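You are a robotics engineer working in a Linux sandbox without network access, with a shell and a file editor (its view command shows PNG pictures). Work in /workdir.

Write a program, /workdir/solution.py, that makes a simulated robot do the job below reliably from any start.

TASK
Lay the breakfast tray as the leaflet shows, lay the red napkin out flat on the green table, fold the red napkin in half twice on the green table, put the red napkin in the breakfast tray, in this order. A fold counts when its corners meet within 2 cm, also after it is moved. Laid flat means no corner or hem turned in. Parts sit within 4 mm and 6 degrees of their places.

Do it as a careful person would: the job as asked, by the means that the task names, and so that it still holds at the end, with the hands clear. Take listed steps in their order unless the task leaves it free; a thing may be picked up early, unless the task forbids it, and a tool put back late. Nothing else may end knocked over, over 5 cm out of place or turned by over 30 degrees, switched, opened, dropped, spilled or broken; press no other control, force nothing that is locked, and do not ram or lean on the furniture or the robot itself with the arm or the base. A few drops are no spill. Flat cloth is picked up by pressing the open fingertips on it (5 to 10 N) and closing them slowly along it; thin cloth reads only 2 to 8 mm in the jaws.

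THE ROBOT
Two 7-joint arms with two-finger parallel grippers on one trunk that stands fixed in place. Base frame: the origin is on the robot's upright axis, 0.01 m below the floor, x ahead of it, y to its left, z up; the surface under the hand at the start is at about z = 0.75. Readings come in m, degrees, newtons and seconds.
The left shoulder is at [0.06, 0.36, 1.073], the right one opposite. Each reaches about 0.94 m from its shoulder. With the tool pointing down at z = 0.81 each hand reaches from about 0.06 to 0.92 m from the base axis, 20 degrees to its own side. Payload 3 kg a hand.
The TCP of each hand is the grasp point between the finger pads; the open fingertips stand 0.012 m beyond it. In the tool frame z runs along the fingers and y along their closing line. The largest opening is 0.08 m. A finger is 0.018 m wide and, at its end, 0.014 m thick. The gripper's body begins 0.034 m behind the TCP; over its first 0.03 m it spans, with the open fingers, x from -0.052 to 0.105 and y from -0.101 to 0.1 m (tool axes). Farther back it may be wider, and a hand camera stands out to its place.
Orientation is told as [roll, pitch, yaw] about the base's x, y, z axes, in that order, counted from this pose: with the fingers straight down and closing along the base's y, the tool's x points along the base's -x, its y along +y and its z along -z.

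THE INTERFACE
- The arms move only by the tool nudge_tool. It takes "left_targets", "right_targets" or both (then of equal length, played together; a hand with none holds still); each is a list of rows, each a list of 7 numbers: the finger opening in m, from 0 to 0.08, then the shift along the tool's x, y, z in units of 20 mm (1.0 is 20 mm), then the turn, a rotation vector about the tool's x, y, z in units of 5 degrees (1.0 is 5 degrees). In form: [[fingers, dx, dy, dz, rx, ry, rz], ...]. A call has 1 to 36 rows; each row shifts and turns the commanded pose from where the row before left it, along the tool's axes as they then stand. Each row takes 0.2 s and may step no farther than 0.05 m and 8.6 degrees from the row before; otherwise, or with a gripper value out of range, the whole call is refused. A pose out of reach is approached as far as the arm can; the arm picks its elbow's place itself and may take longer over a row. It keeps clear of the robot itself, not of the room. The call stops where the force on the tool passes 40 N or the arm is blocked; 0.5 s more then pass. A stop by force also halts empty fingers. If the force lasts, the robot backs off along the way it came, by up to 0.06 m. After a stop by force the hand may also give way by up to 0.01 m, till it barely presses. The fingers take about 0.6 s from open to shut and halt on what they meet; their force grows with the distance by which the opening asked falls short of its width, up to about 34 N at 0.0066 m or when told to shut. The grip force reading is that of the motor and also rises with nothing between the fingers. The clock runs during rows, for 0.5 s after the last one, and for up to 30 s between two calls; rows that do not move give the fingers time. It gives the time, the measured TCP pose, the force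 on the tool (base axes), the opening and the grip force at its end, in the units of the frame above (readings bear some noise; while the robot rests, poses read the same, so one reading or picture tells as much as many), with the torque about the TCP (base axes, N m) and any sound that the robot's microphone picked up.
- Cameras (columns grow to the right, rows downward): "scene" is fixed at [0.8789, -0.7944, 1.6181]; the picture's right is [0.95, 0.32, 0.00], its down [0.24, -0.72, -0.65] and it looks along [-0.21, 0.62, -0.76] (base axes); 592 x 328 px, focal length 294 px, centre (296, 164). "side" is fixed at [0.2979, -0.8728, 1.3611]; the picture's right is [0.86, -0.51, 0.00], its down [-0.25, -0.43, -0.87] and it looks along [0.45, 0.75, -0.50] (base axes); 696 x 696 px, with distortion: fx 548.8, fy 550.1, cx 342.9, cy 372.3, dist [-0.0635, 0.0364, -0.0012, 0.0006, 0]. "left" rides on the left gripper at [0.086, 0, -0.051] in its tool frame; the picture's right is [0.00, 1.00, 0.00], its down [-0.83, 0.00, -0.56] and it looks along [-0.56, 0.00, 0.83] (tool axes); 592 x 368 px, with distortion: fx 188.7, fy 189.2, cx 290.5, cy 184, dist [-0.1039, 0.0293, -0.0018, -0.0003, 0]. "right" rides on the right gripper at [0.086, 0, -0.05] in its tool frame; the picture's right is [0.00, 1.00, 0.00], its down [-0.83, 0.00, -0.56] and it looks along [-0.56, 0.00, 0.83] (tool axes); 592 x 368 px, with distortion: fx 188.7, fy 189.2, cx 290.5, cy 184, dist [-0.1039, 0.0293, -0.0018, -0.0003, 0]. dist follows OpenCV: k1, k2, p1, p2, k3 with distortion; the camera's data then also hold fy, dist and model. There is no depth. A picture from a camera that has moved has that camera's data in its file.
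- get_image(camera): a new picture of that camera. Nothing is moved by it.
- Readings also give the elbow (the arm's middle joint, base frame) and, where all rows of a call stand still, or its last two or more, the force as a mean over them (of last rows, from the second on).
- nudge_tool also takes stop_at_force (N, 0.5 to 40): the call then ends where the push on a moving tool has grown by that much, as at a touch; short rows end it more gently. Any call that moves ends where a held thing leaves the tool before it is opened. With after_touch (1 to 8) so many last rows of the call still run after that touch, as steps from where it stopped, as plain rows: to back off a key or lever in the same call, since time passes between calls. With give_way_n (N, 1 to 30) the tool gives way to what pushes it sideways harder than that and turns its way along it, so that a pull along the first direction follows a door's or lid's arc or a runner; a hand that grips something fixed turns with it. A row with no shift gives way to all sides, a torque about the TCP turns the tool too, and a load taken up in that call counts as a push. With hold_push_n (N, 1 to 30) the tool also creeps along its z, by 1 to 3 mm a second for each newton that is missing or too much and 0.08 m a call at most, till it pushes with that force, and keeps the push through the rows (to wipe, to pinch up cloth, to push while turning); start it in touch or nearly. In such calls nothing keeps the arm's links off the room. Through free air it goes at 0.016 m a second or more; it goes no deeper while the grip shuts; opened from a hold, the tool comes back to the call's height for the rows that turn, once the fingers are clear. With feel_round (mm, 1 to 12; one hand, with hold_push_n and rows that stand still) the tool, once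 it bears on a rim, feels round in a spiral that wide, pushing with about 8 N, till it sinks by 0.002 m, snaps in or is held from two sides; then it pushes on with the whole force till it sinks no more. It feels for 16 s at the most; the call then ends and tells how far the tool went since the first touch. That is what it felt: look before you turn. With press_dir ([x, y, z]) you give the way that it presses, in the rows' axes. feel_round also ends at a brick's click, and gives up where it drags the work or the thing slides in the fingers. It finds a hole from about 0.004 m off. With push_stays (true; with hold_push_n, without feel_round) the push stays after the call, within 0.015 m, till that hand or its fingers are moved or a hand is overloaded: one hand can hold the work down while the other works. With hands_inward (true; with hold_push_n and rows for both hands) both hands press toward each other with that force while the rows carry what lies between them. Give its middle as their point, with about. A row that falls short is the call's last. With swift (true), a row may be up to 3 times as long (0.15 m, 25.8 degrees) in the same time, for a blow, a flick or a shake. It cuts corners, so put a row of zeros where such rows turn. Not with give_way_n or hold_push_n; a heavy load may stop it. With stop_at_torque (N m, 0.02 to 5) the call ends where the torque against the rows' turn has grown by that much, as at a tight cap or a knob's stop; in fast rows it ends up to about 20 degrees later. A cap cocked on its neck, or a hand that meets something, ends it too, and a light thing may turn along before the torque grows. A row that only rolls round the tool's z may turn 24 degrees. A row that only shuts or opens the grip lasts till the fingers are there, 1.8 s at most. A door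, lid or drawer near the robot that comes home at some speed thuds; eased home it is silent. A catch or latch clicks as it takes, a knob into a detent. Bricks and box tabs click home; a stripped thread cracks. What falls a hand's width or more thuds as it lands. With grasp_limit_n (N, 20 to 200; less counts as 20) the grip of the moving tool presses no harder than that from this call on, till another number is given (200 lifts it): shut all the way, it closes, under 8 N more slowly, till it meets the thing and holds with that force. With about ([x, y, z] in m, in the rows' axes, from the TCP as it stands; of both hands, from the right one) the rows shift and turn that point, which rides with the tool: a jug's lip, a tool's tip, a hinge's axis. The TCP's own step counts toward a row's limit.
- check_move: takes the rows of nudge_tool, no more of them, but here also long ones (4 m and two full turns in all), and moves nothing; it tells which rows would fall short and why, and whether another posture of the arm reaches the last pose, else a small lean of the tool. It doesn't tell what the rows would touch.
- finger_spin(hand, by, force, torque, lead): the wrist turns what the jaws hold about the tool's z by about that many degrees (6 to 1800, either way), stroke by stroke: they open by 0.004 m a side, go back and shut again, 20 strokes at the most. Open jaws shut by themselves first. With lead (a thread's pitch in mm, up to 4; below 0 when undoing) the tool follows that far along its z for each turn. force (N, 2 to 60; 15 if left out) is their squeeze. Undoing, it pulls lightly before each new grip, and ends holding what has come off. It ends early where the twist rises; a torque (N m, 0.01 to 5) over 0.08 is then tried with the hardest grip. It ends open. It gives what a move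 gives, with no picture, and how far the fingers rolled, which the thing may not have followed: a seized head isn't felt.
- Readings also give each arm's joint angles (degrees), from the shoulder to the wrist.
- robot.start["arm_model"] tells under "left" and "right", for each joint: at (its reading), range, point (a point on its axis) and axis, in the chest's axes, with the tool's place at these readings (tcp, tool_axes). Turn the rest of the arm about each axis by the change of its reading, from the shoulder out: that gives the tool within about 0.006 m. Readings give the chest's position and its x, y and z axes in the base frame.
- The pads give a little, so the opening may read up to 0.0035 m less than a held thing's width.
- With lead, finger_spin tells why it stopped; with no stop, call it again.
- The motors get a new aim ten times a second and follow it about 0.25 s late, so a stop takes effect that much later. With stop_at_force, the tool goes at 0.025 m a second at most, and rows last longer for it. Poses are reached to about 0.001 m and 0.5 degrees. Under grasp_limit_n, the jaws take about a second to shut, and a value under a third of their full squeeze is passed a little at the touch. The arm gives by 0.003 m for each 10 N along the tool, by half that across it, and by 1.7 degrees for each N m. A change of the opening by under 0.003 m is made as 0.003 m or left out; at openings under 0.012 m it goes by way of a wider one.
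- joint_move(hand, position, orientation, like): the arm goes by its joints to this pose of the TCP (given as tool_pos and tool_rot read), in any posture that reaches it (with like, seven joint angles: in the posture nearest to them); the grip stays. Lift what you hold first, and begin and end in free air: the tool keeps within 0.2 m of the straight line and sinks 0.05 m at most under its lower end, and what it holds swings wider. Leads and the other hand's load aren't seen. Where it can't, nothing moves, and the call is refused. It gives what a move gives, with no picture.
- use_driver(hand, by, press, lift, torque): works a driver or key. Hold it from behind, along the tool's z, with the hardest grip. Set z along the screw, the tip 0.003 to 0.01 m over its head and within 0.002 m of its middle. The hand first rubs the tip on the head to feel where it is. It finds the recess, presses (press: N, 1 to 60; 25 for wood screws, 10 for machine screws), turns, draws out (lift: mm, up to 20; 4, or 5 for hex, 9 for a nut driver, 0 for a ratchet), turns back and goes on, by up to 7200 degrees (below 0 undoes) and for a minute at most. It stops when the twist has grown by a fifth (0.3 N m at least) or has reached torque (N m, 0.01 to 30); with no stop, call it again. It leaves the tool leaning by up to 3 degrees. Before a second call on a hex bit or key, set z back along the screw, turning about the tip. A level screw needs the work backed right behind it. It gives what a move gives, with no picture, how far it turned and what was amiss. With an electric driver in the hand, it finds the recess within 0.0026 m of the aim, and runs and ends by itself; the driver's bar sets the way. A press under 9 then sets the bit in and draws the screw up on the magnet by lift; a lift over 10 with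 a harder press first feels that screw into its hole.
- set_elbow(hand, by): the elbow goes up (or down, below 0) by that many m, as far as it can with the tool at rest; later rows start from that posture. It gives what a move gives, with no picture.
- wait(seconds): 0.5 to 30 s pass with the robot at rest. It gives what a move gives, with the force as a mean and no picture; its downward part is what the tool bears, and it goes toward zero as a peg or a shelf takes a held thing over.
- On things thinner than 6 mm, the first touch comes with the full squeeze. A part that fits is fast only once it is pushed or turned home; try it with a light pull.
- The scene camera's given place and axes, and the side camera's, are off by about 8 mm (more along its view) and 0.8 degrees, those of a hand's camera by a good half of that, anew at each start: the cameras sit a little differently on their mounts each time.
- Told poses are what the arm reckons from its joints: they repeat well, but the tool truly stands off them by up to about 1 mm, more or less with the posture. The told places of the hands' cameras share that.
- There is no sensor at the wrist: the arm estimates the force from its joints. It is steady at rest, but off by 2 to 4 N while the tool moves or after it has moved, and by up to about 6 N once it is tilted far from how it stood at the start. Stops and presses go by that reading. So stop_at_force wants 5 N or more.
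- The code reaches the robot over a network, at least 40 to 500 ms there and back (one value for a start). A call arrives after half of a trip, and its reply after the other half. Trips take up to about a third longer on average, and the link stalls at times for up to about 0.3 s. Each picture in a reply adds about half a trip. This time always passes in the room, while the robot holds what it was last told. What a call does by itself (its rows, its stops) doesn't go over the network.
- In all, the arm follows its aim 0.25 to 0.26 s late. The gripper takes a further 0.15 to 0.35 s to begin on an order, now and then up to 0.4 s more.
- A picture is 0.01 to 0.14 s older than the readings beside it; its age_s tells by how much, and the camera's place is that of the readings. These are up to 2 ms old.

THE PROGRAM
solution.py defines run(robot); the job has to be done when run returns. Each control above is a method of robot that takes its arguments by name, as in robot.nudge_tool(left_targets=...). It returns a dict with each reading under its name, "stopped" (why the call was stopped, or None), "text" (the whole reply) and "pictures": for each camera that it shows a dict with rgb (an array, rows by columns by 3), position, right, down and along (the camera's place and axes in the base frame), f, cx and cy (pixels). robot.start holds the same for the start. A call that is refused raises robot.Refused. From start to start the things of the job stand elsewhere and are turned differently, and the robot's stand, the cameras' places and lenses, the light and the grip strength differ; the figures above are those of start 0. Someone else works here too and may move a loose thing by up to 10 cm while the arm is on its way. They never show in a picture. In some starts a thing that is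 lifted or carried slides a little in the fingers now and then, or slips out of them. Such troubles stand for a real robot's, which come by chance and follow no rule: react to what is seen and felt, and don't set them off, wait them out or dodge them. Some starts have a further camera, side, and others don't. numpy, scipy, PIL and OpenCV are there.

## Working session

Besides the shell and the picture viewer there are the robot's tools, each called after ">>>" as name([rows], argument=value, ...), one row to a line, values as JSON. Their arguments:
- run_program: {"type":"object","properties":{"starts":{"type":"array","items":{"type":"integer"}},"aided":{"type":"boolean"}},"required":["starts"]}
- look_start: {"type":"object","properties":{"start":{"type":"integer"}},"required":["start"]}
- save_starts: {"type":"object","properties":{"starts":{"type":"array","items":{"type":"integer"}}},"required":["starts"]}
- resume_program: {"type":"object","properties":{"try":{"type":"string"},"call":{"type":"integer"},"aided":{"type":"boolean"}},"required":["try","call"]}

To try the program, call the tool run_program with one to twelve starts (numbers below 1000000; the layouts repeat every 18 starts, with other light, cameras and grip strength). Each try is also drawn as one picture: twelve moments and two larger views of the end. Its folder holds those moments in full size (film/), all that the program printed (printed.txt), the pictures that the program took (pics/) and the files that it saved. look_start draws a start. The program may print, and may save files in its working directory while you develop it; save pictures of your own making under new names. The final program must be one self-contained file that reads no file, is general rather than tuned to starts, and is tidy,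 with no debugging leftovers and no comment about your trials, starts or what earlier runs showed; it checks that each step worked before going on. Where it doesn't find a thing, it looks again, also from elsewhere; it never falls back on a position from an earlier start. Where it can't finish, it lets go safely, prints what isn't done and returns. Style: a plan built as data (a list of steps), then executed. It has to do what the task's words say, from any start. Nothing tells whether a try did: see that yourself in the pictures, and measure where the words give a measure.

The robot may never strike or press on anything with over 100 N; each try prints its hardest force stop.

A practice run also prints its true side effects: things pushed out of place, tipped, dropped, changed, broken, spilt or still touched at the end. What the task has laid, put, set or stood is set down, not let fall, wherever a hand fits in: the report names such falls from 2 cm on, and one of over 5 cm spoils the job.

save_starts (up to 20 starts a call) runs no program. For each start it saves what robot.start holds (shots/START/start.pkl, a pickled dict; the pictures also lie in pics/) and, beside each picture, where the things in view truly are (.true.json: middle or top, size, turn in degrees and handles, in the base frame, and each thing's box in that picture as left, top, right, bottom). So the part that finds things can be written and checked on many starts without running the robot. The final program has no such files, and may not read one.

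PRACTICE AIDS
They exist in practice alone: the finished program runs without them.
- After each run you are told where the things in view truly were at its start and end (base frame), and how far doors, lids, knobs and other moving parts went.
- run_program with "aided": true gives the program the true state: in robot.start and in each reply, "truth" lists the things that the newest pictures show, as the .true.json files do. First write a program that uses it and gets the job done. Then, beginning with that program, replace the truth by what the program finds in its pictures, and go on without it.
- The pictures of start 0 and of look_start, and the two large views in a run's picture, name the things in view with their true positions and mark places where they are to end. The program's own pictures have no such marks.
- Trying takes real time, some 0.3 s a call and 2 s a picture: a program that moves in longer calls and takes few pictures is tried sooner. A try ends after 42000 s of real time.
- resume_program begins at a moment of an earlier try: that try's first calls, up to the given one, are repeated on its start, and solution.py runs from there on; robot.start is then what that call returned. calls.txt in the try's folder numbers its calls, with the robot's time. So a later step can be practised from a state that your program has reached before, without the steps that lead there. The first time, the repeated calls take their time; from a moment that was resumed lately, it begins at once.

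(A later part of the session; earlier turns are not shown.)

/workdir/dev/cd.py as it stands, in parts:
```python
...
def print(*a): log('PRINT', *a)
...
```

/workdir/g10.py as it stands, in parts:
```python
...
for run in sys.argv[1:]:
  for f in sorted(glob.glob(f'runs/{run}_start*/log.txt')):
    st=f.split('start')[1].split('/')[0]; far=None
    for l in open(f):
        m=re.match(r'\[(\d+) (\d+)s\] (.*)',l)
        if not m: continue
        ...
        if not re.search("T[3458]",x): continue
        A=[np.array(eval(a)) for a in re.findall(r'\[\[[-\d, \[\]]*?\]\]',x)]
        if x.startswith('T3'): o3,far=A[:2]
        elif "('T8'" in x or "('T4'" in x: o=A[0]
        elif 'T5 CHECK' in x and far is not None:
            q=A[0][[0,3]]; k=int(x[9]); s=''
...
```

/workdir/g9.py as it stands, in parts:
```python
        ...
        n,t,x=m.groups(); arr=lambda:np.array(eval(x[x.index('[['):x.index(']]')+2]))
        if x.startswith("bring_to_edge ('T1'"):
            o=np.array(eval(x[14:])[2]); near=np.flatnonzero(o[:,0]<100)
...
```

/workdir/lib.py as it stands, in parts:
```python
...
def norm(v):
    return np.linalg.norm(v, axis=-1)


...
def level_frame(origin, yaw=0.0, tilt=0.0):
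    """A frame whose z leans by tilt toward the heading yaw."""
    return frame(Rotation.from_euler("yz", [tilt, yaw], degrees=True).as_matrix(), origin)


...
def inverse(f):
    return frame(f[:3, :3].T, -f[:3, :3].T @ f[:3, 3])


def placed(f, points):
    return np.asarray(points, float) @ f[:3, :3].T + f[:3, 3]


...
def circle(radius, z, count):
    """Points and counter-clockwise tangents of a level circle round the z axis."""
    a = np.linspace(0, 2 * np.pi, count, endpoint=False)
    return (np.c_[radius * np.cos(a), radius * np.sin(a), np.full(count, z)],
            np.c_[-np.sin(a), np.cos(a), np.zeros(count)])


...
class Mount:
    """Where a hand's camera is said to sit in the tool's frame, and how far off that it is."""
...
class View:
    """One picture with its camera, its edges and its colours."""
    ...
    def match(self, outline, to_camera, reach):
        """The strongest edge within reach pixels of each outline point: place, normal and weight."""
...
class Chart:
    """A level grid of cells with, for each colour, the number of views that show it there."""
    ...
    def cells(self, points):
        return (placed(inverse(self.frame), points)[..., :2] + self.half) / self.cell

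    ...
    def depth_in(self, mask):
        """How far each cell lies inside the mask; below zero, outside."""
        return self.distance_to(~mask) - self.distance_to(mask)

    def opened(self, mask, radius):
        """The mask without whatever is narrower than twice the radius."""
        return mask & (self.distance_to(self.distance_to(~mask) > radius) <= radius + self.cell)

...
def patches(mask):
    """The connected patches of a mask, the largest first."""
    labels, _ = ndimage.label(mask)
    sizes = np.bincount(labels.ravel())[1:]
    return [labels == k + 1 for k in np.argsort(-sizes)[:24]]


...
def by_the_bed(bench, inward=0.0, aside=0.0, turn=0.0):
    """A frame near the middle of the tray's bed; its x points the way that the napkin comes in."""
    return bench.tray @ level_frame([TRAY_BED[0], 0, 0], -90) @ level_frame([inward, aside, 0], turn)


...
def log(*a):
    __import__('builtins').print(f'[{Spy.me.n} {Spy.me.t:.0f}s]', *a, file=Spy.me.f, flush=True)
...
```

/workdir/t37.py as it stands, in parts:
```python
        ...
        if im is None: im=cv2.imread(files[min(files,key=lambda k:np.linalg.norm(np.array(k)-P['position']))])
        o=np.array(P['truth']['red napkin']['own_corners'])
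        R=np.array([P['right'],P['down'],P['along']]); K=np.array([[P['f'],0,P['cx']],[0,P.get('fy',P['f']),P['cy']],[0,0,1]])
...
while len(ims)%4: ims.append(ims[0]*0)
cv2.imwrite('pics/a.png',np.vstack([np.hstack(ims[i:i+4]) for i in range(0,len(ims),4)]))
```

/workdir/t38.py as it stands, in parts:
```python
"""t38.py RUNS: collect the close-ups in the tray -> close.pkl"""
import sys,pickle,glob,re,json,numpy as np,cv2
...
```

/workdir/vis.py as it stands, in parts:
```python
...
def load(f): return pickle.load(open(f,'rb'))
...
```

```bash
cd /workdir && cat > g11.py <<'E'
"""g11.py RUNS: far corners: seen and true, before the scoop, at release, and after"""
import re,glob,sys,numpy as np
F=lambda v:'%3d,%3d'%tuple(v[:2])
for run in sys.argv[1:]:
  for f in sorted(glob.glob(f'runs/{run}_start*/log.txt')):
    st=f.split('start')[1].split('/')[0]; far=None
    for l in open(f):
        m=re.match(r'\[(\d+) (\d+)s\] (.*)',l)
        if not m: continue
        n,t,x=m.groups()
        if x.startswith("bring_to_edge ('T1'"): d=eval(x[14:]); far1=np.array(d[1][1]); o1=np.array(d[2]); near=np.array(d[1][0])
        if 'T1 lean' in x: lean=x[x.index('['):x.index(']')+1]
        if not re.search("T[3458]",x): continue
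        A=[np.array(eval(a)) for a in re.findall(r'\[\[[-\d, \[\]]*?\]\]',x)]
        if x.startswith('T3'): o3,far,bite=A[:3]
        elif "('T8'" in x or "('T4'" in x: o=A[0]
        elif 'T5 CHECK' in x and far is not None:
            q=A[0][[0,3]]; k=int(x[9]); s=''
            for j in range(3-k):
                i=np.argsort(np.linalg.norm(o1[:,:2]-far1[j],axis=1))[:k]; i=i[o1[i,0].argmax()]
                u=np.argsort(np.linalg.norm(o1[:,:2]-near[j],axis=1))[:k]
                s+=' | err1 %s upd %s slid %s later %s errq %s bite %s top %s'%(F(far1[j]-o1[i,:2]),F(far[j]-far1[j]),F(o3[i]-o1[i]),F(o[i]-o3[i]),F(q[j]-o[i,:2]),F(bite[j][[0,2]]),F(o[u].mean(0)-o[i]))
            print(st,'F%d'%k,s,lean); far=None
E
python3 g11.py 153 | sort -k2,2 -s | cut -c1-235
```

```text
126 F1  | err1  -1,  0 upd   0,  0 slid   9, -1 later   0,  0 errq  -2,  1 bite  16, 12 top  -9, -2 | err1  -2,  1 upd   3,  1 slid   2,  1 later   0, -1 errq   0,  3 bite  10, 16 top   1,  7 [10, 0]
126 F1  | err1  -1, -2 upd   1,  1 slid   5,  1 later   2,  0 errq   0, -2 bite  12, 16 top  -6, -7 | err1   1,  4 upd  -1,  3 slid   1,  3 later   0, -2 errq   0,  4 bite  16, 16 top   1,  4 [10, 0]
126 F1  | err1   2, -4 upd  -2,  2 slid   7,  3 later   5, -1 errq   2, -4 bite  12, 20 top   2, -7 | err1   8,  5 upd   0,  0 slid  10,  0 later   3,  1 errq   0,  1 bite  19, 15 top  -5,  0 [10, 0]
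127 F1  | err1   2, -2 upd  -2,  2 slid   1, -1 later   0,  0 errq   0, -2 bite  14, 18 top  -1, -2 | err1   2,  0 upd   0,  0 slid   9,  1 later   1,  0 errq   4,  0 bite  20,  8 top   4,  1 [12, 26]
127 F1  | err1   9,  2 upd  -3,  3 slid   8,  2 later   3,  2 errq   3,  2 bite  28,  8 top   2,  0 | err1   4, -3 upd   7, -1 slid  13,  1 later   1,  1 errq   7, -5 bite  27,  0 top   8, -4 [10, 24]
127 F1  | err1   4,  2 upd   0, -2 slid   9, -1 later  -1,  0 errq   1,  0 bite  23,  0 top  -2, -3 | err1   8, -3 upd   4,  1 slid  12,  1 later   4, -2 errq   6, -2 bite  19, -9 top   6,  3 [10, 24]
129 F1  | err1   5,  1 upd   0, -1 slid   8, -3 later   6,  0 errq  -2,  0 bite  14, 17 top  -1, -2 | err1   3, -3 upd   0,  0 slid   6, -1 later   2, -1 errq  -1, -5 bite  15,  5 top  -8, -2 [13, 12]
129 F1  | err1  -1, -2 upd  -1,  5 slid  13, -2 later   2,  0 errq   4,  1 bite  15, -9 top   2,  0 | err1  -2,  0 upd   1,  1 slid   1,  1 later   0,  0 errq  -1,  0 bite  15, 17 top  -2,  5 [15, 11]
131 F1  | err1   3, -2 upd  -1,  1 slid   5, -1 later   2,  0 errq   4,  1 bite  15, 15 top  -1, -7 | err1  -3, -6 upd   1,  3 slid  -1,  0 later   0,  0 errq  -4, -6 bite  19, 12 top  -3, -4 [11, 16]
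134 F1  | err1   2, -2 upd  -2,  1 slid   3,  0 later   0,  1 errq   1, -2 bite  21, 15 top  -1, -1 | err1   0, -3 upd   2,  6 slid   3, -1 later   2,  0 errq   4, -1 bite  11, 19 top   8,  9 [19, 19]
135 F1  | err1   0, -1 upd  -1,  0 slid   1, -1 later   0, -1 errq  -1,  0 bite  17, 13 top  -7, -4 | err1   5, -6 upd   0,  0 slid   3,  1 later   4, -3 errq   1, -3 bite  22, 12 top   1, -7 [20, 20]
137 F1  | err1   5,  4 upd   4, -3 slid  17,  3 later   0,  0 errq  10, -2 bite  -3,  4 top  -6,-16 | err1   3,  4 upd  -1, -7 slid   1,  0 later   1,  0 errq   0, -1 bite  18, 13 top  -4, -5 [11, 9]
139 F1  | err1   2, -3 upd   0,  0 slid   5,  0 later   0,  0 errq   1,  1 bite  20,  1 top  -5, -4 | err1  -3, -5 upd   2,  6 slid   6, -6 later   4,  3 errq   0, -4 bite   6, 18 top   1,  6 [22, 0]
142 F1  | err1  -2, -2 upd   1,  4 slid   8,  4 later   3, -2 errq   3, -2 bite  -1, 20 top   4, -9 | err1   0, -4 upd   0,  0 slid  16,  1 later   2,  0 errq  -1, -5 bite  13,-16 top   1, -3 [11, 30]
142 F1  | err1   3,  0 upd  -1,  1 slid   5, -2 later   1,  1 errq   5,  0 bite  26, 13 top   4,  1 | err1   3,  0 upd  -1, -1 slid   0,  2 later   4,  0 errq   2, -3 bite  19,-13 top   3,  1 [8, 30]
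142 F1  | err1   4, -7 upd  -2,  7 slid  18, -2 later   1,  0 errq   4,  5 bite  19,-10 top   4,  6 | err1   0, -3 upd   0,  0 slid   7,  3 later   5, -2 errq  19,  1 bite  13, 20 top  20, 16 [11, 30]
142 F1  | err1  -2,  1 upd   1, -1 slid   7,  7 later   8,  0 errq   3, -2 bite  13, 20 top   2, -6 | err1   2, -4 upd   0,  0 slid  -1, -2 later   1,  3 errq   7, -4 bite  20, 10 top   9,  1 [10, 30]
143 F1  | err1  -1,  0 upd  -1,  0 slid   1, -1 later   0, -3 errq   1,  1 bite  27,  9 top   1,  2 | err1   3,  3 upd  -2, -6 slid   6,  2 later   1,  0 errq  -1, -3 bite  15, 14 top  -6, -3 [16, 0]
143 F1  | err1   0,  2 upd   0,  0 slid   5,  1 later   3,  2 errq  -2,  0 bite  20, 12 top -38,-17 | err1   1, -4 upd   1,  5 slid   5,  1 later   2, -1 errq   0, -4 bite  13,  9 top   1,  7 [15, 0]
126 F2  | err1  -2, -3 upd  -1,  2 slid   1,  0 later  -2,  2 errq   3, -2 bite   7, 18 top   3, -3 [0, 0]
126 F2  | err1  -4, -2 upd   3,  0 slid   0,  2 later   1, -1 errq  -5,  1 bite  15, 11 top  -6,  1 [0, 0]
126 F2  | err1  -2,  3 upd   3,  0 slid   1, -1 later   3,  0 errq  -2,  9 bite  17, 18 top  -1, 10 [0, 0]
127 F2  | err1   2,  2 upd  -3,  4 slid   5,  6 later   3, -3 errq  31,  0 bite  -9, 19 top  18,  1 [-1, 4]
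127 F2  | err1   4, -5 upd  -2,  6 slid  17, -4 later   2,  1 errq   9,  3 bite  26,  9 top   1,  3 [-4, 2]
127 F2  | err1   5,  3 upd  -2, -1 slid  12,  1 later   1,  1 errq   7,  2 bite  10, 30 top   6,  2 [-3, 3]
129 F2  | err1   3,  6 upd   4,  0 slid   2, -2 later   2,  1 errq   5, 15 bite  19, 16 top   4, 14 [0, 0]
129 F2  | err1   1, -2 upd   0,  3 slid  11, -1 later   1,  0 errq   5,  3 bite  14, 16 top  -2,  1 [1, 2]
131 F2  | err1   4, -3 upd   0,  0 slid   2,  0 later   3, -1 errq   1,  2 bite  19, 15 top  -3,  3 [2, -1]
134 F2  | err1  -2,  3 upd   0, -2 slid   5,  4 later   2, -1 errq   9,  8 bite  14, 22 top   5,  4 [2, 0]
135 F2  | err1   1, -2 upd   1,  2 slid   7, -2 later  -1,  1 errq   2,  4 bite  15, 13 top  -1,  4 [0, 1]
137 F2  | err1   2,  1 upd   0,  0 slid   5, -3 later   1,  1 errq  -2,  9 bite  12, -2 top -17,  0 [0, 0]
139 F2  | err1   6, -4 upd  -6,  5 slid   6,  1 later   3,  0 errq   8,  3 bite  15, 18 top   3,  0 [2, 0]
142 F2  | err1   1, -3 upd   0,  0 slid   4, -1 later  -1,  1 errq   0,  3 bite  21, 19 top  -3,  4 [1, 0]
142 F2  | err1   2,  0 upd  -1,  0 slid  12, -4 later  -2,  2 errq   3,  7 bite  19, 12 top  -3,  8 [1, 1]
142 F2  | err1   3,  6 upd  -3, -1 slid   4,  1 later  20, -5 errq  27,  7 bite  17, 23 top  24,  5 [1, 1]
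143 F2  | err1   1,  2 upd  -1,  3 slid   1, -5 later   0,  1 errq   3,  9 bite  29,  9 top  -1, 13 [0, 0]
143 F2  | err1   6, -3 upd  -4,  3 slid   4, -1 later   2,  3 errq   0,  9 bite  20, 17 top -10,-12 [0, 0]
```

```bash
cd /workdir && cat > t39.py <<'E'
"""t39.py: hems in the close-ups"""
import pickle,sys
from lib import *
S=pickle.load(open('close.pkl','rb')); ims=[]
sig,lam,gam,thr=map(float,sys.argv[1:5])
for name,P,(told,err),tray,table in S:
    m=Mount(told); m.error=err; v=View(P,m)
    class B: pass
    b=B(); b.tray=tray; b.top=tray[2,3]
    o=np.array(P['truth']['red napkin']['own_corners'])
    c0=placed(inverse(by_the_bed(b)),o).min(0)
    f=by_the_bed(b)@level_frame([c0[0]+.018,c0[1]+.018,.012])
    chart=c=Chart([v],f,(.032,.032),.0005)
    cloth=ndimage.binary_fill_holes(~chart.opened(~chart.closest['red'],.002))
    shade=np.log(c.rgb[...,0]+10); shade-=cv2.GaussianBlur(shade,(0,0),4)
    e=np.max([np.hypot(*[cv2.filter2D(shade,-1,cv2.getGaborKernel((41,41),sig,th,lam,gam,ph)) for ph in (0,np.pi/2)]) for th in np.arange(12)*np.pi/12],axis=0)
    e/=np.median(e[c.depth_in(cloth)>.015])
    hems=e>thr
    top=patches(c.opened(ndimage.binary_fill_holes(cloth&~hems),.006))[0]
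    u=c.points[cloth]; tip=u[(u@(f[:3,0]+f[:3,1])).argmin()]
    sb=norm(c.points[top]-tip).min()
    g=np.clip(shade*1500+150,0,255)*cloth
    im=np.hstack([np.stack([g]*3,-1),np.stack([top*160,(e*20).clip(0,255),hems*255],-1)]).clip(0,255).astype(np.uint8)
    im=cv2.resize(im,None,fx=1.8,fy=1.8)
    for p,z in zip(c.cells(o),o[:,2].argsort().argsort()): cv2.circle(im,tuple((p[::-1]*1.8).astype(int)),3,[(255,0,0),(0,200,0),(0,255,255),(0,0,255)][z],-1)
    cv2.putText(im,name.split('start')[1]+' %d: %.1f'%(1e3*np.linalg.norm(o[:,None]-o,axis=-1).max(),sb*1e3),(5,16),0,.55,(255,255,255),1); ims.append(im)
while len(ims)%4: ims.append(ims[0]*0)
cv2.imwrite('pics/a.png',np.vstack([np.hstack(ims[i:i+4]) for i in range(0,len(ims),4)]))
E
python3 t39.py 2.5 9 .3 2.5
```

```text
(no output)
```

View /workdir/pics/a.png

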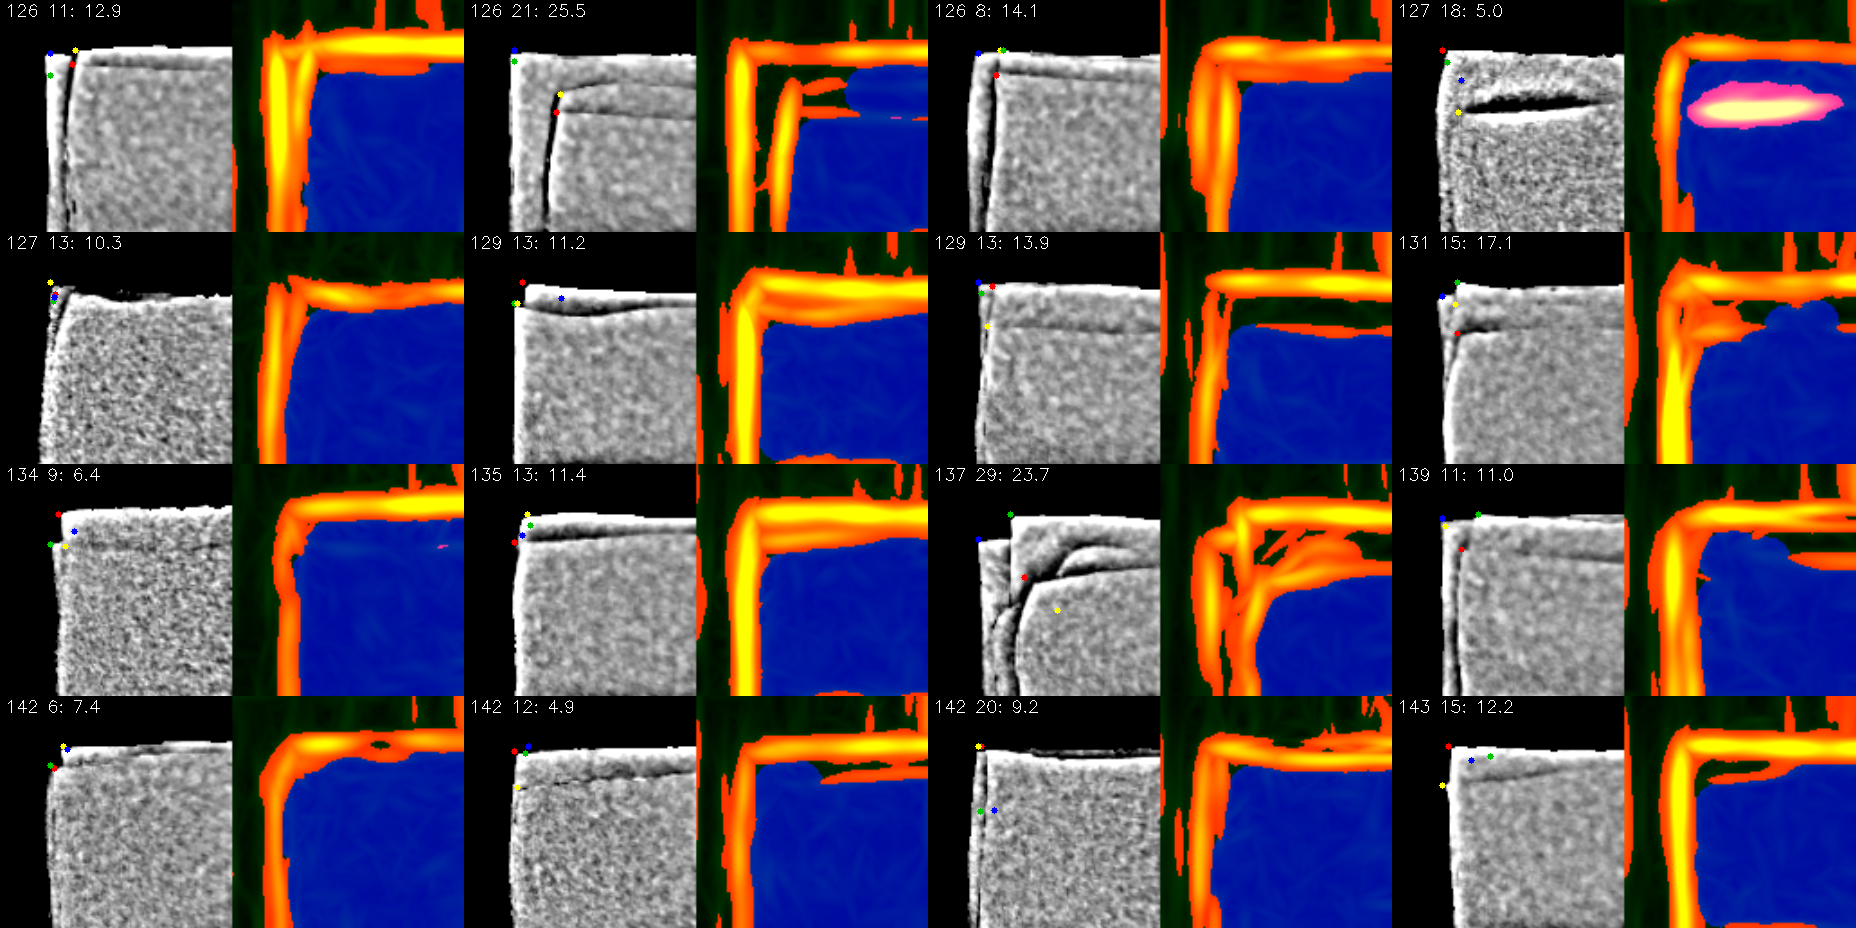

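```bash
cd /workdir && sed -i 's/^    g=np.clip(shade\*1500/    print("%d:%.0f"%(1e3*np.linalg.norm(o[:,None]-o,axis=-1).max(),sb*1e3),end=" ")\n    g=np.clip(shade*1500/' t39.py && for a in "2.5 9 .3 2.5" "2.5 9 .3 2.0" "2.5 9 .3 1.7" "2.5 9 .3 1.5" "2 7 .22 2.0" "2 7 .22 1.7"; do python3 t39.py $a; echo " | $a"; done
```

```text
11:13 21:25 8:14 18:5 13:10 13:11 13:14 15:17 9:6 13:11 29:24 11:11 6:7 12:5 20:9 15:12  | 2.5 9 .3 2.5
11:13 21:27 8:14 18:22 13:11 13:12 13:15 15:17 9:7 13:13 29:24 11:12 6:8 12:5 20:10 15:13  | 2.5 9 .3 2.0
11:15 21:27 8:15 18:22 13:12 13:12 13:17 15:20 9:9 13:13 29:24 11:18 6:9 12:6 20:15 15:13  | 2.5 9 .3 1.7
11:19 21:28 8:15 18:24 13:12 13:16 13:21 15:27 9:13 13:13 29:25 11:22 6:10 12:12 20:16 15:14  | 2.5 9 .3 1.5
11:13 21:26 8:14 18:22 13:11 13:11 13:15 15:17 9:8 13:12 29:24 11:12 6:8 12:6 20:9 15:13  | 2 7 .22 2.0
11:17 21:27 8:15 18:23 13:12 13:13 13:17 15:21 9:8 13:13 29:24 11:19 6:9 12:7 20:14 15:13  | 2 7 .22 1.7
```

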